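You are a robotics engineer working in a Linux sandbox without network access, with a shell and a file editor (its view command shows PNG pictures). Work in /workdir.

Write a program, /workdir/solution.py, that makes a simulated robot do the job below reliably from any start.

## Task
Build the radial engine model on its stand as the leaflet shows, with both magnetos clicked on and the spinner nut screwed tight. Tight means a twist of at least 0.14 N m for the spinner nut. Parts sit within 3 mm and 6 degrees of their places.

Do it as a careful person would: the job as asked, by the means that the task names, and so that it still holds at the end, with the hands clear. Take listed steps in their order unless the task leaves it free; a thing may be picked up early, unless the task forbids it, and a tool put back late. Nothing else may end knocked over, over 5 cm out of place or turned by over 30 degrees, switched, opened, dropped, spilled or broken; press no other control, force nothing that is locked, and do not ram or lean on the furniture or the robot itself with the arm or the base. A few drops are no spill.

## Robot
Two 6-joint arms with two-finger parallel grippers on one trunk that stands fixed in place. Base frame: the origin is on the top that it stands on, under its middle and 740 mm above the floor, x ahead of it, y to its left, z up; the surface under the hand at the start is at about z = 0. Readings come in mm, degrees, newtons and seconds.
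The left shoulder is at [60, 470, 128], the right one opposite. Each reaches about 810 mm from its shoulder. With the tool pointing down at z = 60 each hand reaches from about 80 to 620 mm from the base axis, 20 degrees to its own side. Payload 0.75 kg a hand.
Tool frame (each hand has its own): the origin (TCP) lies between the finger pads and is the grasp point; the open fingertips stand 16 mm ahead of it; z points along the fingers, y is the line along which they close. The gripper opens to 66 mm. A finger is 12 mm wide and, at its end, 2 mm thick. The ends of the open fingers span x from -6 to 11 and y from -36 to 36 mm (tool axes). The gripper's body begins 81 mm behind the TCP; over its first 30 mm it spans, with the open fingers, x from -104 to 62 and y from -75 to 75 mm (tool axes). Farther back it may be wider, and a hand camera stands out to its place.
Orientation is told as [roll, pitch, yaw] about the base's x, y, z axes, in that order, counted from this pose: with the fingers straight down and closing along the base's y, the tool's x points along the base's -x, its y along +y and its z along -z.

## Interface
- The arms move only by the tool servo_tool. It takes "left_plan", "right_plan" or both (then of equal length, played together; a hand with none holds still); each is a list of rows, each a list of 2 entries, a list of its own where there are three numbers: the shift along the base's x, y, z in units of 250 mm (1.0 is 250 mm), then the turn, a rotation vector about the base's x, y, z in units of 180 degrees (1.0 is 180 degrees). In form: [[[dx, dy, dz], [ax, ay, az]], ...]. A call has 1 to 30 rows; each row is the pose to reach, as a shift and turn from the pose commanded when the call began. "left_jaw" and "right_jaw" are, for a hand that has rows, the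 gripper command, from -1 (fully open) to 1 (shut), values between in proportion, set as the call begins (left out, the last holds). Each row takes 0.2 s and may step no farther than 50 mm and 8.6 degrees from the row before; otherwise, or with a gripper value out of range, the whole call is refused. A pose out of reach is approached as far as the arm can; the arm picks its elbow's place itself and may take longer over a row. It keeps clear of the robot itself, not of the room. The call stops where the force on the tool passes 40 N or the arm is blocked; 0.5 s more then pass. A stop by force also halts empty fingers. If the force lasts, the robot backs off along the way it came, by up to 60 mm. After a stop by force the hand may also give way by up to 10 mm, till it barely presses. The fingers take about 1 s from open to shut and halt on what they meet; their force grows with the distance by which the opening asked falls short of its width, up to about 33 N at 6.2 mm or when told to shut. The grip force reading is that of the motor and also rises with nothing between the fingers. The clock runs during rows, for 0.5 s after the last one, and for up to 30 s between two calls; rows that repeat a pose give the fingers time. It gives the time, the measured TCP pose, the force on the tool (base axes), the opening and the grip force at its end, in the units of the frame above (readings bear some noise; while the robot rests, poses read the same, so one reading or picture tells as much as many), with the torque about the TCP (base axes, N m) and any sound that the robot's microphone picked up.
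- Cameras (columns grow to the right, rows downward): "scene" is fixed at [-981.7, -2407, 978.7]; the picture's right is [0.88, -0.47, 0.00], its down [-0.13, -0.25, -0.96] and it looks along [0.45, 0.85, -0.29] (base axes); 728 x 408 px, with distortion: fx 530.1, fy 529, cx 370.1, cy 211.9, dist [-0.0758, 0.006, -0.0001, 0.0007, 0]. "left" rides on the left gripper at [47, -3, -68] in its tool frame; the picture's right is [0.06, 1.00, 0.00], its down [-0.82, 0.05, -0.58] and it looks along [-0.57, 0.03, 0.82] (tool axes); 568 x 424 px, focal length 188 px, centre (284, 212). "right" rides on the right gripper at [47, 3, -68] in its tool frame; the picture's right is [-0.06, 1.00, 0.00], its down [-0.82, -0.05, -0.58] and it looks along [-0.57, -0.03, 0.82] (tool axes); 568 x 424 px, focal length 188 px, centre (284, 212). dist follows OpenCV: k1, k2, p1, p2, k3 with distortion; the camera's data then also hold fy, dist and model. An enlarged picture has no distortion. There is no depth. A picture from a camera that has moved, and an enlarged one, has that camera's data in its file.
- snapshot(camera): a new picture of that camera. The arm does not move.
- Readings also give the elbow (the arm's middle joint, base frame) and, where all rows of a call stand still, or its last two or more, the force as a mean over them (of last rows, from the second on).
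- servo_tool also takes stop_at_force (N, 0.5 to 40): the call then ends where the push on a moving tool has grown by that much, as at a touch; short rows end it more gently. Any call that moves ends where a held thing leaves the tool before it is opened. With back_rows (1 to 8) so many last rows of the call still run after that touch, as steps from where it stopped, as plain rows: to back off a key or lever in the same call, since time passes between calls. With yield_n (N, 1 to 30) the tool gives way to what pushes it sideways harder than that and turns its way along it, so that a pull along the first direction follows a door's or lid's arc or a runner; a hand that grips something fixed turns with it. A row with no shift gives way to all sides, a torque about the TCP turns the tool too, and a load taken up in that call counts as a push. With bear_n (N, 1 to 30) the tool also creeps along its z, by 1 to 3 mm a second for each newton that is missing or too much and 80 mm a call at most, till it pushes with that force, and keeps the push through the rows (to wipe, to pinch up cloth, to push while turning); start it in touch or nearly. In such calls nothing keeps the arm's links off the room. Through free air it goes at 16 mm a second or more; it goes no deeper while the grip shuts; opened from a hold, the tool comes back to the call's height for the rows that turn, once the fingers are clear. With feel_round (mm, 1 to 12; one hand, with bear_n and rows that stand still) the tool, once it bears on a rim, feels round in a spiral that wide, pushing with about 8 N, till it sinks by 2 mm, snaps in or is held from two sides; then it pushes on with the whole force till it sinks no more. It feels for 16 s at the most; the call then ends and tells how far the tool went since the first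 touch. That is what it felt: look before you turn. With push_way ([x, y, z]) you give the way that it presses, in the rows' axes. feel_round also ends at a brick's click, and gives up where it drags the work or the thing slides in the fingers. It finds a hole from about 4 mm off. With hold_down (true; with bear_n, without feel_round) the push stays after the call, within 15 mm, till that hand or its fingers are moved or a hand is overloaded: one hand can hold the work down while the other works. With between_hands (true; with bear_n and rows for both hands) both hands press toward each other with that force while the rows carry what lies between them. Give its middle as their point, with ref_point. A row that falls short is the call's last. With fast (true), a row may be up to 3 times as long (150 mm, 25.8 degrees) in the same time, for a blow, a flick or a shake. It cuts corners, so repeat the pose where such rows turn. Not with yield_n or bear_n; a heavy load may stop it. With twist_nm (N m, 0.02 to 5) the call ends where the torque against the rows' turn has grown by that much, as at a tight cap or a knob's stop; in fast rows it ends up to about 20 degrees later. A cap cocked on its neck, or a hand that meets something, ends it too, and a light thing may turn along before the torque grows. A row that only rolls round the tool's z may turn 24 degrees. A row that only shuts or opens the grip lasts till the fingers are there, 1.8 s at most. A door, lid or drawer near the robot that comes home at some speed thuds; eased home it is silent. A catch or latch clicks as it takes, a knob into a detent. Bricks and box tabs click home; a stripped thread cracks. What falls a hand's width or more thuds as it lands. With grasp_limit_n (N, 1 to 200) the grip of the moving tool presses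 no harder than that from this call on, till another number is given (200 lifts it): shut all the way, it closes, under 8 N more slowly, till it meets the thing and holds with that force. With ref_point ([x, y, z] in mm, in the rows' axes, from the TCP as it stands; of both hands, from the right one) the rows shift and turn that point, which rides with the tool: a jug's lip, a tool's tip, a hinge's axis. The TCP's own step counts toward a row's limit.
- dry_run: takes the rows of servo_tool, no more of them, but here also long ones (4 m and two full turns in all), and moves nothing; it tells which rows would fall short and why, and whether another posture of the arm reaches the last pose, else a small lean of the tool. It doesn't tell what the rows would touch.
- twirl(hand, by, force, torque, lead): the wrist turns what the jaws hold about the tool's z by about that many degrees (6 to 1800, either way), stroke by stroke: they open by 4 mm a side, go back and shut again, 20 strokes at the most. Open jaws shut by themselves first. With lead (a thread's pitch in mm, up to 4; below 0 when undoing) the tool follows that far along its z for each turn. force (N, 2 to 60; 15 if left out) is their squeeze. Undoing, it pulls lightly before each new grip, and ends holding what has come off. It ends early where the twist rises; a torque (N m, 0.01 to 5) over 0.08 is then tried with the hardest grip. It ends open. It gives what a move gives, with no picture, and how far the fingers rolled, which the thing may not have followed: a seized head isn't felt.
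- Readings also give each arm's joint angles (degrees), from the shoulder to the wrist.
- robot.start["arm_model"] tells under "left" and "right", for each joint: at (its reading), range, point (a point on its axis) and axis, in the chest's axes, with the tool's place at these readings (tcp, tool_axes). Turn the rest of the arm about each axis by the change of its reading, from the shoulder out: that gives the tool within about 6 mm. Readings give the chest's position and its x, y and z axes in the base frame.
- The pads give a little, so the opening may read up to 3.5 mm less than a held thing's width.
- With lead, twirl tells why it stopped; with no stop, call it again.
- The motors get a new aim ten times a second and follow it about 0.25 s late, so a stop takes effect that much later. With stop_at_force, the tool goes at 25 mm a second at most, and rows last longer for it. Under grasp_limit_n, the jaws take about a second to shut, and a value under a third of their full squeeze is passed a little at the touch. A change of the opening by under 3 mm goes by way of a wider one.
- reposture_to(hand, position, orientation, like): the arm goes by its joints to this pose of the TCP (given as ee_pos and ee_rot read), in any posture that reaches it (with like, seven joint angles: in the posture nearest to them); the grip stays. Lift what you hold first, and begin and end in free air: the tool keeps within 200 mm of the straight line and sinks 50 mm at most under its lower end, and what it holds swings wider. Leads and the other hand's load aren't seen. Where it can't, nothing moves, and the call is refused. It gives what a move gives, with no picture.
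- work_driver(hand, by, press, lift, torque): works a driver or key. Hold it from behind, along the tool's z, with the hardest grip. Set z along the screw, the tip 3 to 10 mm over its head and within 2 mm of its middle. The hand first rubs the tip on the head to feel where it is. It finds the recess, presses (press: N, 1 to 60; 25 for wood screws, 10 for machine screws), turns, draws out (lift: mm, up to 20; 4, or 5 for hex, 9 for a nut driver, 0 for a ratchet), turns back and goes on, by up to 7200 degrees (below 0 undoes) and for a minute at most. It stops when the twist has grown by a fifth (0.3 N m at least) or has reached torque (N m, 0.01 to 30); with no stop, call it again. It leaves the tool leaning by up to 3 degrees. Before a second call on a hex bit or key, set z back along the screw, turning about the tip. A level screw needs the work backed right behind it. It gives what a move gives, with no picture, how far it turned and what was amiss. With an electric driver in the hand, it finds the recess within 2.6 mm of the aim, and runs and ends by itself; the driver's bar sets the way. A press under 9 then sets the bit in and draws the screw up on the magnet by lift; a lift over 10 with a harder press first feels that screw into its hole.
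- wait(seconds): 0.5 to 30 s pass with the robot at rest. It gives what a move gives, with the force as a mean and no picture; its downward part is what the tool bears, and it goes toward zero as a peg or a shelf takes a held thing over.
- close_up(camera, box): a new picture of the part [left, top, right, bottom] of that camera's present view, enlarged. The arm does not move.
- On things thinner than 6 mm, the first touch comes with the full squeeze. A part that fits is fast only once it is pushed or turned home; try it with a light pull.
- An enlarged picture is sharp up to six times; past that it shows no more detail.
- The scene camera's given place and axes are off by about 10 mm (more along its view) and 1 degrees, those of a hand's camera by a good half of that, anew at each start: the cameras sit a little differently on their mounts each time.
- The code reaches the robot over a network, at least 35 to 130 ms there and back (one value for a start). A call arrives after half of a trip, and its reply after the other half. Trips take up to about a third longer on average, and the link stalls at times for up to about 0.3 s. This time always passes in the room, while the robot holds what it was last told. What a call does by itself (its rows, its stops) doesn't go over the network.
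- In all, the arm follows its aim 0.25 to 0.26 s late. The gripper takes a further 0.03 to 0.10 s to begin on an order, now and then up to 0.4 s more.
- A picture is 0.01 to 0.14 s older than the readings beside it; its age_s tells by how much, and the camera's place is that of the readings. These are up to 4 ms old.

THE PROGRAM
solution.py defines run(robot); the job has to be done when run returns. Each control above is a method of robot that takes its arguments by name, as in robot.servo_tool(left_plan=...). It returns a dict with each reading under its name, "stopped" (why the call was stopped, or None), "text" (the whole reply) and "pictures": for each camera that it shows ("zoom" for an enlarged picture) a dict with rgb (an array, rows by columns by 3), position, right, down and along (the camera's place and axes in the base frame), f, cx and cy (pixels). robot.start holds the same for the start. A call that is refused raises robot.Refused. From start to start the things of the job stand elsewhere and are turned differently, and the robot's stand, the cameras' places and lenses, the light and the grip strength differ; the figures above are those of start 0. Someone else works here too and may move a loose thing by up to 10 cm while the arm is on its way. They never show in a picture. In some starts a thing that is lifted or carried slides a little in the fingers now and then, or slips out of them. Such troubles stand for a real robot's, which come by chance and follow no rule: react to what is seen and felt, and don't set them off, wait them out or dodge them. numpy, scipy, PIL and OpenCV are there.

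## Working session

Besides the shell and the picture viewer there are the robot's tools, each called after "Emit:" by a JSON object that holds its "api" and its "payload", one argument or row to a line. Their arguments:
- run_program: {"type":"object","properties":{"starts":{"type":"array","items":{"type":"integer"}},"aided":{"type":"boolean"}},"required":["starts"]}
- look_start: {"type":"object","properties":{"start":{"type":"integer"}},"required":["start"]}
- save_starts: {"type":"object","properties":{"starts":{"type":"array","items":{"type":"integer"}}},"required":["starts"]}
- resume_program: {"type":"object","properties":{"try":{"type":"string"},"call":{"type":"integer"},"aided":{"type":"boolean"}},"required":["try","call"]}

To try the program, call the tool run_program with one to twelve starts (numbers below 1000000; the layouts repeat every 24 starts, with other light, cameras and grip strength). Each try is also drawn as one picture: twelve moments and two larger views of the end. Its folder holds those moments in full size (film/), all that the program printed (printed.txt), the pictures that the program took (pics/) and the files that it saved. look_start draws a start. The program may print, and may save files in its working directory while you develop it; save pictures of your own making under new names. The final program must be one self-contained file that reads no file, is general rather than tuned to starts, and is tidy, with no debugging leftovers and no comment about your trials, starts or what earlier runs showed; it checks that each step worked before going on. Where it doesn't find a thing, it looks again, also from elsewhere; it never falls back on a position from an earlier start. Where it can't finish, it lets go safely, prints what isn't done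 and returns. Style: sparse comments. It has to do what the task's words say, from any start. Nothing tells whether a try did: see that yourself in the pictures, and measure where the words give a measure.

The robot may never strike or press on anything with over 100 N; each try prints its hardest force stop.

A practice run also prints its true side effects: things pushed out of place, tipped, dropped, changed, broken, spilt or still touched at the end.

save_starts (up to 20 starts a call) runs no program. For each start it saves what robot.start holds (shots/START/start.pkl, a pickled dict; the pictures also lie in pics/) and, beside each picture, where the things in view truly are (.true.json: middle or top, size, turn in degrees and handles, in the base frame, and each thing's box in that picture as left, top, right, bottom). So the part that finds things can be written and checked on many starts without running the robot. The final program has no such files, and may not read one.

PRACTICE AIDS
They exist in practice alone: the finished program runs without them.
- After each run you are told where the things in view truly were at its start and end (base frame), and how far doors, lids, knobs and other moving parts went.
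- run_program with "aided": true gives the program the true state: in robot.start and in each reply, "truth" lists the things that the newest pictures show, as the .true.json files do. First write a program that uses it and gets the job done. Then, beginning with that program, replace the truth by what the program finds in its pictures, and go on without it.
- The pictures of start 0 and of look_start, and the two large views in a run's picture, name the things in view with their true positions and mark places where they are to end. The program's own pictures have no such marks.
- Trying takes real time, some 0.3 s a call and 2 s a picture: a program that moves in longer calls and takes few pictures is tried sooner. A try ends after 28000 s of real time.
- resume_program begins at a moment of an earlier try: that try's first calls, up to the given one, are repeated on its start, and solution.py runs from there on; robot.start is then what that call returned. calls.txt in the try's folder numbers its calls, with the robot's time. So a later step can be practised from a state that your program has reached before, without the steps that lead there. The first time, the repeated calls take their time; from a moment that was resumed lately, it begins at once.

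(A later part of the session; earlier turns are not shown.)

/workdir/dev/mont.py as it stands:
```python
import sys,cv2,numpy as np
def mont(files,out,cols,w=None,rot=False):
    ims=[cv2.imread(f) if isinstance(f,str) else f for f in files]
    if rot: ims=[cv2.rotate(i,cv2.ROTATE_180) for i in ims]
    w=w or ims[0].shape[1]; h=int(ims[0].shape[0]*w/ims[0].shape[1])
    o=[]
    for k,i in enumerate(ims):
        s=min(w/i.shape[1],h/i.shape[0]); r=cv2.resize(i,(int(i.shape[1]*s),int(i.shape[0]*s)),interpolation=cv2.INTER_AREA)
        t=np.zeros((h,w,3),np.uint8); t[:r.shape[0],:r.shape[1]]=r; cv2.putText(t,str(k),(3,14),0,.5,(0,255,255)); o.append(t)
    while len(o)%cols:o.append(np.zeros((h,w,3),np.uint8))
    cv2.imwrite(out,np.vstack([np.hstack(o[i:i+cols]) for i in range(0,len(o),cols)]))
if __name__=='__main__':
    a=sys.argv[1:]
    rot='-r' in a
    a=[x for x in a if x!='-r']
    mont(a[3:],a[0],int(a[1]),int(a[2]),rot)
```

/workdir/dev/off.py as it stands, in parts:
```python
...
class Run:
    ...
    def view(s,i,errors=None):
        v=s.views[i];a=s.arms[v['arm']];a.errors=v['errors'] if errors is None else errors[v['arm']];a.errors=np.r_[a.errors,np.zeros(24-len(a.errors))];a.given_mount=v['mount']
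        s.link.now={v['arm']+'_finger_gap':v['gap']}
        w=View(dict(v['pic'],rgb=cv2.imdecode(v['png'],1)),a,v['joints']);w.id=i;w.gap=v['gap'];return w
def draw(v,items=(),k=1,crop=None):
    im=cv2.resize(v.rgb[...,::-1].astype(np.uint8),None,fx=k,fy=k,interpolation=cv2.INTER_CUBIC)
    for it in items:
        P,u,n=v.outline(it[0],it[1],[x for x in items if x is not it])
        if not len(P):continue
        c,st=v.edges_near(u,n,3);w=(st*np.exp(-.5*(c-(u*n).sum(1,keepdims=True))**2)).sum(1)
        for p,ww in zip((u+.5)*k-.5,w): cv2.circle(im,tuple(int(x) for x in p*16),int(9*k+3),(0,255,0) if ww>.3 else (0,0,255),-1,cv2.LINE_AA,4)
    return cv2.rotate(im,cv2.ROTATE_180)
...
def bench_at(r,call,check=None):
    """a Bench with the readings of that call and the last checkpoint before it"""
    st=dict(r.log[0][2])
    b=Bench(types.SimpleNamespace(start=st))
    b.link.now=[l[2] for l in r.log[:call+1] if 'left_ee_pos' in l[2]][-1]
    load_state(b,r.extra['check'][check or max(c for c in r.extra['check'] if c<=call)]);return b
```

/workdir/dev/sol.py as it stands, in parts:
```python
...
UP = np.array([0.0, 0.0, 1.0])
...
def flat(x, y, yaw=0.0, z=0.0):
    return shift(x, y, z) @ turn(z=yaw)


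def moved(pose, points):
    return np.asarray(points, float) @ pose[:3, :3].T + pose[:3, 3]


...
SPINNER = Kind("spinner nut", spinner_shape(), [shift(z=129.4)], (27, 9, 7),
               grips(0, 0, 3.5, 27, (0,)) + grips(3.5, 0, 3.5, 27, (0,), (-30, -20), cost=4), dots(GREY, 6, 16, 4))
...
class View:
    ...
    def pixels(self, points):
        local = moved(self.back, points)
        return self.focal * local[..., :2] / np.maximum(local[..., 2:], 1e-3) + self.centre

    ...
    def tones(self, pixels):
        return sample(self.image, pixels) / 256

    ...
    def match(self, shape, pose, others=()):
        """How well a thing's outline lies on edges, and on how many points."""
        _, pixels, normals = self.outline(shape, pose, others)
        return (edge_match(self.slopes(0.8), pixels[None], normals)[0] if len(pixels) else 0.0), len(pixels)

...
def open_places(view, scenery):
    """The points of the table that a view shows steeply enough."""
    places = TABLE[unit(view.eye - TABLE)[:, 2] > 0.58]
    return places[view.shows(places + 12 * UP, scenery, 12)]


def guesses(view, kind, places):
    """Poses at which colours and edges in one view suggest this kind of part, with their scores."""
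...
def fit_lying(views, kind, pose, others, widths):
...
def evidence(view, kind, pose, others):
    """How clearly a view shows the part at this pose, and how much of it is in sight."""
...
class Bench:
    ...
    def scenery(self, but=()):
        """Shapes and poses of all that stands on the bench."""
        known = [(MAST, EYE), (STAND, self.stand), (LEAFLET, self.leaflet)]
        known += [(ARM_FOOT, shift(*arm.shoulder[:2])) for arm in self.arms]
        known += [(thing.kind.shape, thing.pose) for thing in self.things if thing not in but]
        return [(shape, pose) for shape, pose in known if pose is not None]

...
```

Emit:
{"api": "run_program", "payload": {
  "starts": [42,48,49,50,51,52,53,59,65,68]
}}

```text
start 42: the program ran to its end; ended at 1297 s after 660 calls; force stops 0; side effects: none; picture: runs/029_start42/film.png
truly, at the start (base frame, mm): engine stand middle [330.0, 80.0, 69.0], turned -90.0 degrees; exhaust ring middle [430.0, -130.0, 6.0], turned -90.0 degrees; engine cylinder middle [199.0, 331.0, 15.0], turned 18.0 degrees; engine cylinder middle [404.0, 348.0, 15.0], turned 89.0 degrees; engine cylinder middle [312.0, 244.0, 15.0], turned 14.0 degrees; engine cylinder middle [565.0, 430.0, 15.0], turned -119.0 degrees; engine cylinder middle [238.0, 451.0, 15.0], turned 85.0 degrees; engine cylinder middle [406.0, 230.0, 15.0], turned 137.0 degrees; engine cylinder middle [302.0, 395.0, 15.0], turned -114.0 degrees; engine cylinder middle [489.0, 237.0, 15.0], turned -106.0 degrees; front crankcase middle [261.0, -86.0, 15.0], turned 6.0 degrees; ignition ring middle [184.0, -210.0, 10.0], turned -95.0 degrees; gear housing middle [191.0, 27.0, 11.0], turned 165.0 degrees; brass spacer middle [565.0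, -190.0, 6.0], turned 122.0 degrees; wooden propeller middle [482.0, 69.0, 7.0], turned -89.0 degrees; magneto middle [346.0, -266.0, 11.0], turned 92.0 degrees
truly, at the end (base frame, mm): engine stand middle [329.0, 82.0, 69.0], turned -90.0 degrees; exhaust ring middle [328.0, 82.0, 28.0], turned -75.0 degrees; engine cylinder middle [339.0, 24.0, 49.0], turned -80.0 degrees; engine cylinder middle [273.0, 62.0, 49.0], turned -160.0 degrees; engine cylinder middle [374.0, 44.0, 49.0], turned -39.0 degrees; engine cylinder middle [273.0, 101.0, 49.0], turned 160.0 degrees; engine cylinder middle [300.0, 30.0, 49.0], turned -120.0 degrees; engine cylinder middle [299.0, 133.0, 49.0], turned 120.0 degrees; engine cylinder middle [387.0, 82.0, 49.0], turned 0.0 degrees; engine cylinder middle [374.0, 120.0, 49.0], turned 40.0 degrees; engine cylinder middle [338.0, 140.0, 49.0], turned 80.0 degrees; front crankcase middle [328.0, 82.0, 67.0], turned -88.0 degrees; ignition ring middle [329.0, 83.0, 70.0], turned 90.0 degrees; gear housing middle [329.0, 82.0, 93.0], turned -135.0 degrees; brass spacer middle [329.0, 82.0, 110.0], turned 163.0 degrees; wooden propeller middle [329.0, 81.0, 123.0], turned -90.0 degrees
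Setback: the ignition ring is not where it was.
The engine is built, and the spinner nut is tightened to about 0.24 N m.

start 48: the program ran to its end; ended at 1351 s after 699 calls; force stops 0; side effects: none; picture: runs/029_start48/film.png
truly, at the start (base frame, mm): engine stand middle [325.0, 164.0, 69.0], turned -90.0 degrees; exhaust ring middle [430.0, -30.0, 6.0], turned -90.0 degrees; engine cylinder middle [284.0, 329.0, 15.0], turned -80.0 degrees; engine cylinder middle [187.0, 339.0, 15.0], turned -174.0 degrees; engine cylinder middle [479.0, 388.0, 15.0], turned -58.0 degrees; engine cylinder middle [171.0, 262.0, 15.0], turned 154.0 degrees; engine cylinder middle [589.0, 458.0, 15.0], turned 160.0 degrees; engine cylinder middle [317.0, 527.0, 15.0], turned 111.0 degrees; engine cylinder middle [412.0, 500.0, 15.0], turned 122.0 degrees; engine cylinder middle [413.0, 388.0, 15.0], turned -82.0 degrees; engine cylinder middle [181.0, 411.0, 15.0], turned -110.0 degrees; front crankcase middle [126.0, 55.0, 15.0], turned 109.0 degrees; ignition ring middle [135.0, -139.0, 10.0], turned 58.0 degrees; gear housing middle [356.0, 355.0, 11.0], turned 176.0 degrees; brass spacer middle [429.0, -268.0, 6.0], turned -94.0 degrees; wooden propeller middle [454.0, 189.0, 7.0], turned -88.0 degrees
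truly, at the end (base frame, mm): engine stand middle [324.0, 166.0, 69.0], turned -91.0 degrees; exhaust ring middle [325.0, 166.0, 28.0], turned -81.0 degrees; engine cylinder middle [269.0, 187.0, 49.0], turned 159.0 degrees; engine cylinder middle [333.0, 108.0, 49.0], turned -81.0 degrees; engine cylinder middle [295.0, 218.0, 49.0], turned 119.0 degrees; engine cylinder middle [294.0, 115.0, 49.0], turned -120.0 degrees; engine cylinder middle [382.0, 165.0, 49.0], turned -1.0 degrees; engine cylinder middle [268.0, 147.0, 49.0], turned -161.0 degrees; engine cylinder middle [370.0, 204.0, 49.0], turned 39.0 degrees; engine cylinder middle [335.0, 224.0, 49.0], turned 79.0 degrees; engine cylinder middle [368.0, 127.0, 49.0], turned -42.0 degrees; front crankcase middle [324.0, 166.0, 67.0], turned 89.0 degrees; ignition ring middle [325.0, 166.0, 70.0], turned 89.0 degrees; gear housing middle [324.0, 166.0, 93.0], turned 146.0 degrees; brass spacer middle [324.0, 166.0, 110.0], turned -15.0 degrees; wooden propeller middle [324.0, 166.0, 123.0], turned -91.0 degrees
Setback: the cylinder lies too near the robot.
Setback: the cylinder lies too near the robot.
The engine is built, and the spinner nut is tightened to about 0.25 N m.

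start 49: the program ran to its end; ended at 1218 s after 623 calls; force stops 0; side effects: none; picture: runs/029_start49/film.png
truly, at the start (base frame, mm): engine stand middle [322.0, 81.0, 69.0], turned -177.0 degrees; exhaust ring middle [430.0, -130.0, 6.0], turned -90.0 degrees; engine cylinder middle [348.0, 227.0, 15.0], turned -158.0 degrees; engine cylinder middle [469.0, 241.0, 15.0], turned 0.0 degrees; engine cylinder middle [123.0, 195.0, 15.0], turned 3.0 degrees; engine cylinder middle [567.0, 328.0, 15.0], turned 12.0 degrees; engine cylinder middle [208.0, 368.0, 15.0], turned 29.0 degrees; engine cylinder middle [131.0, 115.0, 15.0], turned 28.0 degrees; engine cylinder middle [424.0, 432.0, 15.0], turned -91.0 degrees; engine cylinder middle [318.0, 365.0, 15.0], turned 98.0 degrees; front crankcase middle [143.0, -67.0, 15.0], turned 26.0 degrees; ignition ring middle [247.0, -253.0, 10.0], turned -79.0 degrees; gear housing middle [254.0, 255.0, 11.0], turned 126.0 degrees; brass spacer middle [571.0, -279.0, 6.0], turned 88.0 degrees; wooden propeller middle [500.0, 90.0, 7.0], turned -89.0 degrees; magneto middle [369.0, -287.0, 11.0], turned -14.0 degrees
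truly, at the end (base frame, mm): engine stand middle [322.0, 81.0, 69.0], turned -177.0 degrees; exhaust ring middle [322.0, 82.0, 28.0], turned -71.0 degrees; engine cylinder middle [381.0, 74.0, 49.0], turned -7.0 degrees; engine cylinder middle [325.0, 22.0, 49.0], turned -87.0 degrees; engine cylinder middle [287.0, 34.0, 49.0], turned -127.0 degrees; engine cylinder middle [339.0, 137.0, 49.0], turned 73.0 degrees; engine cylinder middle [298.0, 135.0, 49.0], turned 114.0 degrees; engine cylinder middle [265.0, 67.0, 49.0], turned -166.0 degrees; engine cylinder middle [372.0, 113.0, 49.0], turned 33.0 degrees; engine cylinder middle [269.0, 107.0, 49.0], turned 154.0 degrees; engine cylinder middle [362.0, 38.0, 49.0], turned -48.0 degrees; front crankcase middle [322.0, 81.0, 67.0], turned 3.0 degrees; ignition ring middle [323.0, 82.0, 70.0], turned 3.0 degrees; gear housing middle [322.0, 81.0, 93.0], turned 129.0 degrees; brass spacer middle [323.0, 81.0, 110.0], turned 138.0 degrees; wooden propeller middle [322.0, 81.0, 123.0], turned 3.0 degrees
The engine is built, and the spinner nut is tightened to about 0.24 N m.

start 50: the program ran to its end; ended at 1854 s after 955 calls; force stops 0; side effects: none; picture: runs/029_start50/film.png
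truly, at the start (base frame, mm): engine stand middle [351.0, 71.0, 69.0], turned -93.0 degrees; exhaust ring middle [430.0, -130.0, 6.0], turned -90.0 degrees; engine cylinder middle [162.0, 162.0, 15.0], turned -67.0 degrees; engine cylinder middle [150.0, 66.0, 15.0], turned 50.0 degrees; engine cylinder middle [389.0, 545.0, 15.0], turned 157.0 degrees; engine cylinder middle [151.0, 283.0, 15.0], turned 172.0 degrees; engine cylinder middle [244.0, 246.0, 15.0], turned 18.0 degrees; engine cylinder middle [325.0, 377.0, 15.0], turned 88.0 degrees; engine cylinder middle [378.0, 279.0, 15.0], turned 12.0 degrees; engine cylinder middle [588.0, 348.0, 15.0], turned -162.0 degrees; engine cylinder middle [485.0, 257.0, 15.0], turned 124.0 degrees; front crankcase middle [167.0, -84.0, 15.0], turned -60.0 degrees; ignition ring middle [163.0, -253.0, 10.0], turned 121.0 degrees; gear housing middle [268.0, 358.0, 11.0], turned -144.0 degrees; brass spacer middle [571.0, -249.0, 6.0], turned 54.0 degrees; wooden propeller middle [487.0, 75.0, 7.0], turned -92.0 degrees
truly, at the end (base frame, mm): engine stand middle [351.0, 72.0, 69.0], turned -93.0 degrees; exhaust ring middle [352.0, 72.0, 28.0], turned -53.0 degrees; engine cylinder middle [324.0, 124.0, 49.0], turned 117.0 degrees; engine cylinder middle [295.0, 54.0, 49.0], turned -163.0 degrees; engine cylinder middle [410.0, 68.0, 49.0], turned -3.0 degrees; engine cylinder middle [398.0, 107.0, 49.0], turned 37.0 degrees; engine cylinder middle [297.0, 94.0, 49.0], turned 158.0 degrees; engine cylinder middle [364.0, 129.0, 49.0], turned 77.0 degrees; engine cylinder middle [358.0, 13.0, 49.0], turned -83.0 degrees; engine cylinder middle [394.0, 31.0, 49.0], turned -42.0 degrees; engine cylinder middle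 [319.0, 22.0, 49.0], turned -123.0 degrees; front crankcase middle [351.0, 72.0, 67.0], turned -93.0 degrees; ignition ring middle [351.0, 73.0, 70.0], turned -93.0 degrees; gear housing middle [351.0, 71.0, 93.0], turned -158.0 degrees; brass spacer middle [351.0, 71.0, 110.0], turned 80.0 degrees; wooden propeller middle [351.0, 72.0, 123.0], turned -94.0 degrees
Setback: the cylinder could not be mounted.
Setback: the spinner nut lies too near the robot.
Setback: the spinner nut lies too near the robot.
Setback: the spinner nut lies too near the robot.
The engine is built, and the spinner nut is tightened to about 0.24 N m.

start 51: the program ran to its end; ended at 1455 s after 731 calls; force stops 0; side effects: none; picture: runs/029_start51/film.png
truly, at the start (base frame, mm): engine stand middle [330.0, 130.0, 69.0], turned -90.0 degrees; exhaust ring middle [430.0, -80.0, 6.0], turned -90.0 degrees; engine cylinder middle [150.0, 101.0, 15.0], turned -3.0 degrees; engine cylinder middle [231.0, 271.0, 15.0], turned 13.0 degrees; engine cylinder middle [134.0, 179.0, 15.0], turned 25.0 degrees; engine cylinder middle [345.0, 358.0, 15.0], turned 130.0 degrees; engine cylinder middle [296.0, 566.0, 15.0], turned 157.0 degrees; engine cylinder middle [440.0, 305.0, 15.0], turned 131.0 degrees; engine cylinder middle [129.0, 354.0, 15.0], turned -175.0 degrees; engine cylinder middle [580.0, 480.0, 15.0], turned -109.0 degrees; engine cylinder middle [331.0, 475.0, 15.0], turned -37.0 degrees; front crankcase middle [201.0, -34.0, 15.0], turned -174.0 degrees; ignition ring middle [253.0, -163.0, 10.0], turned -87.0 degrees; gear housing middle [230.0, 461.0, 11.0], turned 165.0 degrees; brass spacer middle [363.0, -252.0, 6.0], turned 134.0 degrees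; wooden propeller middle [499.0, 129.0, 7.0], turned -88.0 degrees
truly, at the end (base frame, mm): engine stand middle [331.0, 129.0, 69.0], turned -90.0 degrees; exhaust ring middle [331.0, 128.0, 28.0], turned -61.0 degrees; engine cylinder middle [302.0, 180.0, 49.0], turned 119.0 degrees; engine cylinder middle [342.0, 186.0, 49.0], turned 79.0 degrees; engine cylinder middle [276.0, 107.0, 49.0], turned -158.0 degrees; engine cylinder middle [342.0, 71.0, 49.0], turned -79.0 degrees; engine cylinder middle [302.0, 77.0, 49.0], turned -118.0 degrees; engine cylinder middle [390.0, 129.0, 49.0], turned 0.0 degrees; engine cylinder middle [376.0, 91.0, 49.0], turned -40.0 degrees; engine cylinder middle [376.0, 166.0, 49.0], turned 39.0 degrees; engine cylinder middle [276.0, 148.0, 49.0], turned 161.0 degrees; front crankcase middle [331.0, 128.0, 67.0], turned -89.0 degrees; ignition ring middle [332.0, 127.0, 70.0], turned -89.0 degrees; gear housing middle [331.0, 128.0, 93.0], turned 123.0 degrees; brass spacer middle [332.0, 128.0, 110.0], turned -20.0 degrees; wooden propeller middle [332.0, 128.0, 123.0], turned -89.0 degrees
Setback: the cylinder is not in the fingers.
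The engine is built, and the spinner nut is tightened to about 0.23 N m.

start 52: the program ran to its end; ended at 1581 s after 1125 calls; force stops 0; side effects: none; picture: runs/029_start52/film.png
truly, at the start (base frame, mm): engine stand middle [342.0, 28.0, 69.0], turned -89.0 degrees; exhaust ring middle [415.0, -224.0, 6.0], turned -93.0 degrees; engine cylinder middle [121.0, 105.0, 15.0], turned -20.0 degrees; engine cylinder middle [241.0, 381.0, 15.0], turned -71.0 degrees; engine cylinder middle [253.0, 282.0, 15.0], turned 145.0 degrees; engine cylinder middle [258.0, 192.0, 15.0], turned -167.0 degrees; engine cylinder middle [184.0, -3.0, 15.0], turned -90.0 degrees; engine cylinder middle [103.0, 250.0, 15.0], turned -105.0 degrees; engine cylinder middle [394.0, 152.0, 15.0], turned 6.0 degrees; engine cylinder middle [343.0, 270.0, 15.0], turned 73.0 degrees; engine cylinder middle [504.0, 375.0, 15.0], turned -85.0 degrees; front crankcase middle [260.0, -129.0, 15.0], turned -103.0 degrees; ignition ring middle [217.0, -279.0, 10.0], turned -44.0 degrees; gear housing middle [169.0, 214.0, 11.0], turned -123.0 degrees; brass spacer middle [599.0, -256.0, 6.0], turned -110.0 degrees; wooden propeller middle [471.0, -8.0, 7.0], turned -89.0 degrees
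truly, at the end (base frame, mm): engine stand middle [360.0, -30.0, 69.0], turned -91.0 degrees; exhaust ring middle [360.0, -29.0, 28.0], turned -74.0 degrees; engine cylinder middle [405.0, -67.0, 49.0], turned -40.0 degrees; engine cylinder middle [331.0, -81.0, 49.0], turned -120.0 degrees; engine cylinder middle [406.0, 8.0, 49.0], turned 40.0 degrees; engine cylinder middle [371.0, 28.0, 49.0], turned 80.0 degrees; engine cylinder middle [419.0, -30.0, 49.0], turned 0.0 degrees; engine cylinder middle [371.0, -88.0, 49.0], turned -79.0 degrees; engine cylinder middle [331.0, 21.0, 49.0], turned 120.0 degrees; engine cylinder middle [305.0, -50.0, 49.0], turned -159.0 degrees; engine cylinder middle [305.0, -10.0, 49.0], turned 160.0 degrees; front crankcase middle [360.0, -30.0, 67.0], turned -90.0 degrees; ignition ring middle [361.0, -29.0, 70.0], turned -90.0 degrees; gear housing middle [361.0, -29.0, 93.0], turned -105.0 degrees; brass spacer middle [360.0, -29.0, 110.0], turned -76.0 degrees; wooden propeller middle [361.0, -29.0, 123.0], turned -91.0 degrees
Setback: the stand is not where it was seen.
Setback: the exhaust ring is not in the fingers.
Setback: no spinner nut was found.
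Setback: no spinner nut was found.
Setback: no spinner nut was found.
Stopped: no spinner nut was found. Not done: mounting the spinner nut, tightening the spinner nut.

start 53: the program ran to its end; ended at 1371 s after 692 calls; force stops 0; side effects: none; picture: runs/029_start53/film.png
truly, at the start (base frame, mm): engine stand middle [314.0, 117.0, 69.0], turned 92.0 degrees; exhaust ring middle [421.0, -115.0, 6.0], turned -97.0 degrees; engine cylinder middle [272.0, -38.0, 15.0], turned -74.0 degrees; engine cylinder middle [158.0, 185.0, 15.0], turned 124.0 degrees; engine cylinder middle [401.0, 502.0, 15.0], turned -9.0 degrees; engine cylinder middle [358.0, 376.0, 15.0], turned 21.0 degrees; engine cylinder middle [455.0, 293.0, 15.0], turned -143.0 degrees; engine cylinder middle [204.0, 421.0, 15.0], turned -112.0 degrees; engine cylinder middle [113.0, 322.0, 15.0], turned -179.0 degrees; engine cylinder middle [352.0, 246.0, 15.0], turned 177.0 degrees; engine cylinder middle [259.0, 291.0, 15.0], turned -3.0 degrees; front crankcase middle [188.0, -93.0, 15.0], turned -96.0 degrees; ignition ring middle [159.0, -242.0, 10.0], turned 2.0 degrees; gear housing middle [366.0, 303.0, 11.0], turned 127.0 degrees; brass spacer middle [371.0, -298.0, 6.0], turned 177.0 degrees; wooden propeller middle [496.0, 109.0, 7.0], turned 94.0 degrees
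truly, at the end (base frame, mm): engine stand middle [312.0, 119.0, 69.0], turned 92.0 degrees; exhaust ring middle [312.0, 118.0, 28.0], turned -90.0 degrees; engine cylinder middle [343.0, 69.0, 49.0], turned -58.0 degrees; engine cylinder middle [368.0, 101.0, 49.0], turned -18.0 degrees; engine cylinder middle [265.0, 155.0, 49.0], turned 142.0 degrees; engine cylinder middle [300.0, 177.0, 49.0], turned 102.0 degrees; engine cylinder middle [304.0, 60.0, 49.0], turned -98.0 degrees; engine cylinder middle [268.0, 79.0, 49.0], turned -138.0 degrees; engine cylinder middle [366.0, 141.0, 49.0], turned 22.0 degrees; engine cylinder middle [253.0, 118.0, 49.0], turned -180.0 degrees; engine cylinder middle [340.0, 171.0, 49.0], turned 61.0 degrees; front crankcase middle [312.0, 119.0, 67.0], turned -89.0 degrees; ignition ring middle [313.0, 120.0, 70.0], turned 92.0 degrees; gear housing middle [312.0, 119.0, 93.0], turned 101.0 degrees; brass spacer middle [312.0, 119.0, 110.0], turned -135.0 degrees; wooden propeller middle [312.0, 119.0, 123.0], turned 92.0 degrees
The engine is built, and the spinner nut is tightened to about 0.24 N m.

start 59: the program ran to its end; ended at 1652 s after 956 calls; force stops 0; side effects: none; picture: runs/029_start59/film.png
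truly, at the start (base frame, mm): engine stand middle [331.0, 67.0, 69.0], turned -91.0 degrees; exhaust ring middle [430.0, -130.0, 6.0], turned -90.0 degrees; engine cylinder middle [386.0, 374.0, 15.0], turned -6.0 degrees; engine cylinder middle [288.0, 254.0, 15.0], turned 155.0 degrees; engine cylinder middle [138.0, 70.0, 15.0], turned -165.0 degrees; engine cylinder middle [284.0, 362.0, 15.0], turned -3.0 degrees; engine cylinder middle [86.0, 171.0, 15.0], turned -41.0 degrees; engine cylinder middle [176.0, 238.0, 15.0], turned 71.0 degrees; engine cylinder middle [391.0, 206.0, 15.0], turned 30.0 degrees; engine cylinder middle [481.0, 319.0, 15.0], turned -98.0 degrees; engine cylinder middle [576.0, 376.0, 15.0], turned 157.0 degrees; front crankcase middle [265.0, -85.0, 15.0], turned -90.0 degrees; ignition ring middle [166.0, -213.0, 10.0], turned -89.0 degrees; gear housing middle [257.0, 521.0, 11.0], turned 132.0 degrees; brass spacer middle [540.0, -265.0, 6.0], turned -121.0 degrees; wooden propeller middle [494.0, 86.0, 7.0], turned -93.0 degrees
truly, at the end (base frame, mm): engine stand middle [332.0, 67.0, 69.0], turned -91.0 degrees; exhaust ring middle [332.0, 67.0, 28.0], turned -51.0 degrees; engine cylinder middle [304.0, 119.0, 49.0], turned 117.0 degrees; engine cylinder middle [391.0, 65.0, 49.0], turned -1.0 degrees; engine cylinder middle [378.0, 103.0, 49.0], turned 39.0 degrees; engine cylinder middle [376.0, 28.0, 49.0], turned -41.0 degrees; engine cylinder middle [277.0, 88.0, 49.0], turned 158.0 degrees; engine cylinder middle [341.0, 8.0, 49.0], turned -81.0 degrees; engine cylinder middle [344.0, 124.0, 49.0], turned 78.0 degrees; engine cylinder middle [276.0, 47.0, 49.0], turned -160.0 degrees; engine cylinder middle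 [302.0, 16.0, 49.0], turned -119.0 degrees; front crankcase middle [332.0, 67.0, 67.0], turned -91.0 degrees; ignition ring middle [333.0, 68.0, 70.0], turned -91.0 degrees; gear housing middle [332.0, 67.0, 93.0], turned 47.0 degrees; brass spacer middle [331.0, 67.0, 110.0], turned -176.0 degrees; wooden propeller middle [332.0, 66.0, 123.0], turned -74.0 degrees
Setback: the ignition ring is not where it was.
Setback: no spinner nut was found.
The engine is built, and the spinner nut is tightened to about 0.26 N m.

start 65: the program ran to its end; ended at 1615 s after 1181 calls; force stops 0; side effects: none; picture: runs/029_start65/film.png
truly, at the start (base frame, mm): engine stand middle [344.0, 123.0, 69.0], turned -87.0 degrees; exhaust ring middle [430.0, -80.0, 6.0], turned -90.0 degrees; engine cylinder middle [134.0, 68.0, 15.0], turned 77.0 degrees; engine cylinder middle [108.0, 338.0, 15.0], turned -74.0 degrees; engine cylinder middle [229.0, 467.0, 15.0], turned -19.0 degrees; engine cylinder middle [389.0, 266.0, 15.0], turned 0.0 degrees; engine cylinder middle [459.0, 343.0, 15.0], turned 15.0 degrees; engine cylinder middle [590.0, 457.0, 15.0], turned 174.0 degrees; engine cylinder middle [147.0, 221.0, 15.0], turned 45.0 degrees; engine cylinder middle [327.0, 536.0, 15.0], turned 142.0 degrees; engine cylinder middle [462.0, 425.0, 15.0], turned -133.0 degrees; front crankcase middle [259.0, -38.0, 15.0], turned -92.0 degrees; ignition ring middle [242.0, -152.0, 10.0], turned -92.0 degrees; gear housing middle [307.0, 311.0, 11.0], turned 118.0 degrees; brass spacer middle [630.0, -137.0, 6.0], turned 129.0 degrees; wooden propeller middle [475.0, 172.0, 7.0], turned -89.0 degrees
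truly, at the end (base frame, mm): engine stand middle [343.0, 123.0, 69.0], turned -87.0 degrees; exhaust ring middle [343.0, 123.0, 28.0], turned -50.0 degrees; engine cylinder middle [311.0, 172.0, 49.0], turned 123.0 degrees; engine cylinder middle [289.0, 100.0, 49.0], turned -156.0 degrees; engine cylinder middle [287.0, 140.0, 49.0], turned 164.0 degrees; engine cylinder middle [386.0, 164.0, 49.0], turned 44.0 degrees; engine cylinder middle [317.0, 70.0, 49.0], turned -117.0 degrees; front crankcase middle [343.0, 123.0, 67.0], turned -87.0 degrees; ignition ring middle [343.0, 122.0, 70.0], turned -86.0 degrees; gear housing middle [344.0, 123.0, 93.0], turned 88.0 degrees; wooden propeller middle [343.0, 123.0, 123.0], turned -86.0 degrees; spinner nut middle [477.0, 502.0, 15.0], turned -21.0 degrees; tail fin middle [330.0, -433.0, 23.0], turned -90.0 degrees; green-banded tail boom middle [369.0, -492.0, 15.0], turned -90.0 degrees; green-tipped outer wing middle [240.0, -380.0, 16.0], turned -90.0 degrees; engine cowling middle [333.0, -378.0, 7.0], turned -90.0 degrees
Setback: no spinner nut was found.
Setback: no spinner nut was found.
Setback: no spinner nut was found.
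Stopped: no spinner nut was found. Not done: mounting the spinner nut, tightening the spinner nut.

start 68: the program ran to its end; ended at 1465 s after 747 calls; force stops 0; side effects: none; picture: runs/029_start68/film.png
truly, at the start (base frame, mm): engine stand middle [330.0, 80.0, 69.0], turned -90.0 degrees; exhaust ring middle [421.0, -141.0, 6.0], turned -87.0 degrees; engine cylinder middle [286.0, 377.0, 15.0], turned 60.0 degrees; engine cylinder middle [381.0, 499.0, 15.0], turned 71.0 degrees; engine cylinder middle [123.0, 92.0, 15.0], turned 33.0 degrees; engine cylinder middle [314.0, 236.0, 15.0], turned -13.0 degrees; engine cylinder middle [187.0, 181.0, 15.0], turned 45.0 degrees; engine cylinder middle [247.0, 503.0, 15.0], turned -80.0 degrees; engine cylinder middle [429.0, 222.0, 15.0], turned -17.0 degrees; engine cylinder middle [420.0, 345.0, 15.0], turned -175.0 degrees; engine cylinder middle [460.0, 439.0, 15.0], turned -180.0 degrees; front crankcase middle [144.0, -7.0, 15.0], turned 5.0 degrees; ignition ring middle [218.0, -207.0, 10.0], turned -37.0 degrees; gear housing middle [149.0, 316.0, 11.0], turned 73.0 degrees; brass spacer middle [585.0, -333.0, 6.0], turned -108.0 degrees; wooden propeller middle [502.0, 153.0, 7.0], turned -91.0 degrees
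truly, at the end (base frame, mm): engine stand middle [330.0, 80.0, 69.0], turned -90.0 degrees; exhaust ring middle [331.0, 81.0, 28.0], turned -68.0 degrees; engine cylinder middle [375.0, 118.0, 49.0], turned 40.0 degrees; engine cylinder middle [275.0, 60.0, 49.0], turned -159.0 degrees; engine cylinder middle [340.0, 22.0, 49.0], turned -80.0 degrees; engine cylinder middle [275.0, 100.0, 49.0], turned 160.0 degrees; engine cylinder middle [301.0, 29.0, 49.0], turned -120.0 degrees; engine cylinder middle [341.0, 138.0, 49.0], turned 79.0 degrees; engine cylinder middle [301.0, 132.0, 49.0], turned 120.0 degrees; engine cylinder middle [375.0, 42.0, 49.0], turned -40.0 degrees; engine cylinder middle [389.0, 81.0, 49.0], turned 2.0 degrees; front crankcase middle [330.0, 81.0, 67.0], turned 89.0 degrees; ignition ring middle [331.0, 81.0, 70.0], turned 90.0 degrees; gear housing middle [331.0, 80.0, 93.0], turned 74.0 degrees; brass spacer middle [330.0, 80.0, 110.0], turned -67.0 degrees; wooden propeller middle [330.0, 80.0, 123.0], turned -90.0 degrees
Setback: the stand is not where it was seen.
Setback: the stand is not where it was seen.
Setback: the stand is not where it was seen.
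Setback: the exhaust ring is not where it was.
Setback: the fingers did not get round the cylinder.
The engine is built, and the spinner nut is tightened to about 0.22 N m.
```

```bash
cd /workdir/dev; cp -r src bak/src_029; for s in 52 65 59; do echo == $s; grep -E '\] (spinner nut|gear housing) \[|closer|wall|leaflet' ../runs/029_start$s/notes.txt | sed 's/array//g' | cut -c1-150 | head -22; done
```

```text
== 52
[c90 v25 t104] leaflet [537.16  32.98   1.39   0.08   0.     0.49] 0.86
[c90 v25 t104] wall 0.73 [595.]
[c90 v25 t104] gear housing [(0.69, ([167., 214.])), (0.17, ([ 485., -390.]))]
[c90 v25 t104] spinner nut [(0.31, ([ 484., -383.])), (0.25, ([397., 397.]))]
[c100 v27 t141]   closer [(0.26, ([ 483., -389.]))]
[c111 v29 t151]   closer []
[c643 v171 t1173] gear housing []
[c643 v171 t1173] spinner nut [(0.32, ([397., 397.])), (0.18, ([ 484., -381.]))]
[c654 v173 t1185]   closer []
[c705 v183 t1225] gear housing []
[c705 v183 t1225] spinner nut [(0.31, ([399., 399.])), (0.25, ([ 416., -463.]))]
[c716 v185 t1236]   closer []
[c727 v187 t1246]   closer []
[c779 v197 t1287] gear housing []
[c779 v197 t1287] spinner nut [(0.35, ([397., 397.])), (0.24, ([ 484., -439.]))]
[c790 v199 t1299]   closer []
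[c801 v201 t1309]   closer [(0.15, ([ 484., -422.]))]
[c853 v211 t1351] gear housing []
[c853 v211 t1351] spinner nut [(0.28, ([398., 399.])), (0.19, ([ 485., -390.]))]
[c864 v213 t1362]   closer []
[c915 v223 t1400] gear housing []
[c915 v223 t1400] spinner nut [(0.32, ([397., 397.])), (0.22, ([ 484., -381.]))]
== 65
[c84 v23 t98] leaflet [544.96 132.87   1.06   0.14   0.13   0.65] 0.83
[c84 v23 t98] wall 0.67 [693. 695. 699.]
[c84 v23 t98] gear housing [(0.7, ([312., 311.])), (0.13, ([ 493., -287.]))]
[c84 v23 t98] spinner nut [(0.3, ([ 490., -282.])), (0.27, ([480., 505.]))]
[c94 v25 t134]   closer [(0.31, ([ 489., -283.]))]
[c105 v27 t145]   closer [(0.32, ([479., 504.]))]
[c628 v157 t1170] gear housing []
[c628 v157 t1170] spinner nut [(0.31, ([479., 503.])), (0.26, ([ 491., -288.]))]
[c639 v159 t1182]   closer [(0.35, ([480., 504.]))]
[c650 v161 t1192]   closer [(0.25, ([ 491., -290.]))]
[c702 v171 t1232] gear housing []
[c702 v171 t1232] spinner nut [(0.31, ([ 492., -435.])), (0.29, ([ 491., -284.]))]
[c712 v173 t1240]   closer [(0.36, ([ 490., -441.]))]
[c722 v175 t1247]   closer [(0.26, ([ 491., -291.]))]
[c774 v185 t1287] gear housing []
[c774 v185 t1287] spinner nut [(0.33, ([479., 503.])), (0.27, ([ 491., -288.]))]
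[c785 v187 t1298]   closer [(0.34, ([480., 504.]))]
[c796 v189 t1309]   closer [(0.32, ([ 489., -283.]))]
[c806 v191 t1316]   closer [(0.15, ([ 240., -356.]))]
[c858 v201 t1355] gear housing []
[c858 v201 t1355] spinner nut [(0.33, ([ 492., -436.])), (0.29, ([ 491., -285.]))]
[c868 v203 t1364]   closer [(0.37, ([ 490., -441.]))]
== 59
[c84 v23 t96] leaflet [540.4   79.87   1.02   0.04   0.04  -0.13] 0.88
[c84 v23 t96] wall 0.81 [643. 645.]
[c84 v23 t96] gear housing [(0.36, ([259., 520.])), (0.16, ([ 484., -338.]))]
[c95 v25 t135]   closer [(0.65, ([259., 520.]))]
[c95 v25 t135] spinner nut [(0.4, ([373., 304.])), (0.3, ([ 483., -334.]))]
[c105 v27 t145]   closer []
[c116 v29 t154]   closer [(0.29, ([ 482., -342.]))]
[c685 v180 t1241] gear housing []
[c685 v180 t1241] spinner nut [(0.39, ([372., 303.])), (0.28, ([ 482., -342.]))]
[c696 v182 t1253]   closer []
[c707 v184 t1262]   closer [(0.3, ([ 482., -342.]))]
[c759 v194 t1302] gear housing []
[c759 v194 t1302] spinner nut [(0.36, ([373., 303.])), (0.21, ([ 485., -449.]))]
[c770 v196 t1313]   closer []
[c821 v206 t1348] gear housing []
[c821 v206 t1348] spinner nut [(0.4, ([372., 303.])), (0.28, ([ 482., -342.]))]
```

```bash
cd /workdir/dev && cat > /tmp/a.py <<'E'
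from off import *
rows=[]
for name,c,xy,vs in(('029_start52',654,(397,397),(172,173)),('029_start65',639,(480,504),(158,159)),('029_start59',696,(372,303),(181,182))):
    r=Run(name);b=bench_at(r,c);sc=b.scenery();ims=[]
    for i in vs:
        v=r.view(i);p0=flat(*xy);p=fit_lying([v],SPINNER,p0,sc,(3,2,1.5))
        g=sorted(guesses(v,SPINNER,open_places(v,sc)),key=lambda g:-g[0])
        sp=moved(p,[s for _,s in SPINNER.spots]);R,G,B=np.log(v.tones(v.pixels(sp)[:,None])[:,0]+8).T
        print(name,i,p[:3,3],v.match(SPINNER.shape,p,sc),evidence(v,SPINNER,p,sc)[0],R-B,(R+B)/2-G,[(round(float(s),2),q[:2,3]) for s,q in g[:3]])
        u=v.pixels(moved(p,14*UP)).astype(int);k=5
        for it in([],[(SPINNER.shape,p)]):
            im=cv2.rotate(draw(v,it,k),cv2.ROTATE_180)[(u[1]-42)*k:(u[1]+42)*k,(u[0]-42)*k:(u[0]+42)*k];ims.append(cv2.rotate(im,cv2.ROTATE_180))
    rows.append(np.hstack(ims))
cv2.imwrite('/tmp/m.png',np.vstack(rows))
E
PYTHONPATH=.:$PYTHONPATH python3 /tmp/a.py | sed 's/array//g' | cut -c1-260
```

```text
029_start52 172 [397.19 397.85  -0.29] (0.5532338, 52) 0.32856087606679396 [ 0.36  0.38  0.06 -0.06] [-0.07 -0.06 -0.06 -0.03] [(-0.04, ([530. , 242.5]))]
029_start52 173 [396.77 397.53  -0.46] (0.7277431, 52) 0.4641645397787229 [ 0.3   0.35  0.   -0.02] [-0.06 -0.05 -0.05 -0.02] []
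029_start65 158 [479.81 503.78  -0.34] (0.545442, 52) 0.3769661916394768 [ 0.38  0.32 -0.01  0.02] [-0.07 -0.05 -0.03 -0.04] []
029_start65 159 [479.67 503.37  -0.5 ] (0.41288942, 53) 0.30865787230923236 [0.2  0.36 0.   0.03] [-0.04 -0.05 -0.04 -0.03] [(0.13, ([477.5, 502.5])), (0.03, ([542.5, 335. ]))]
029_start59 181 [371.96 303.78  -0.57] (0.31200212, 52) 0.1903377227570914 [0.3  0.14 0.14 0.03] [-0.07 -0.06 -0.07 -0.02] [(0.02, ([532.5, 262.5]))]
029_start59 182 [372.38 303.88  -0.37] (0.6127059, 52) 0.36968516115295935 [ 0.29  0.14  0.12 -0.01] [-0.07 -0.07 -0.06 -0.02] [(0.01, ([532.5, 277.5])), (-0.03, ([532.5, 280. ])), (-0.05, ([540. , 192.5]))]
```

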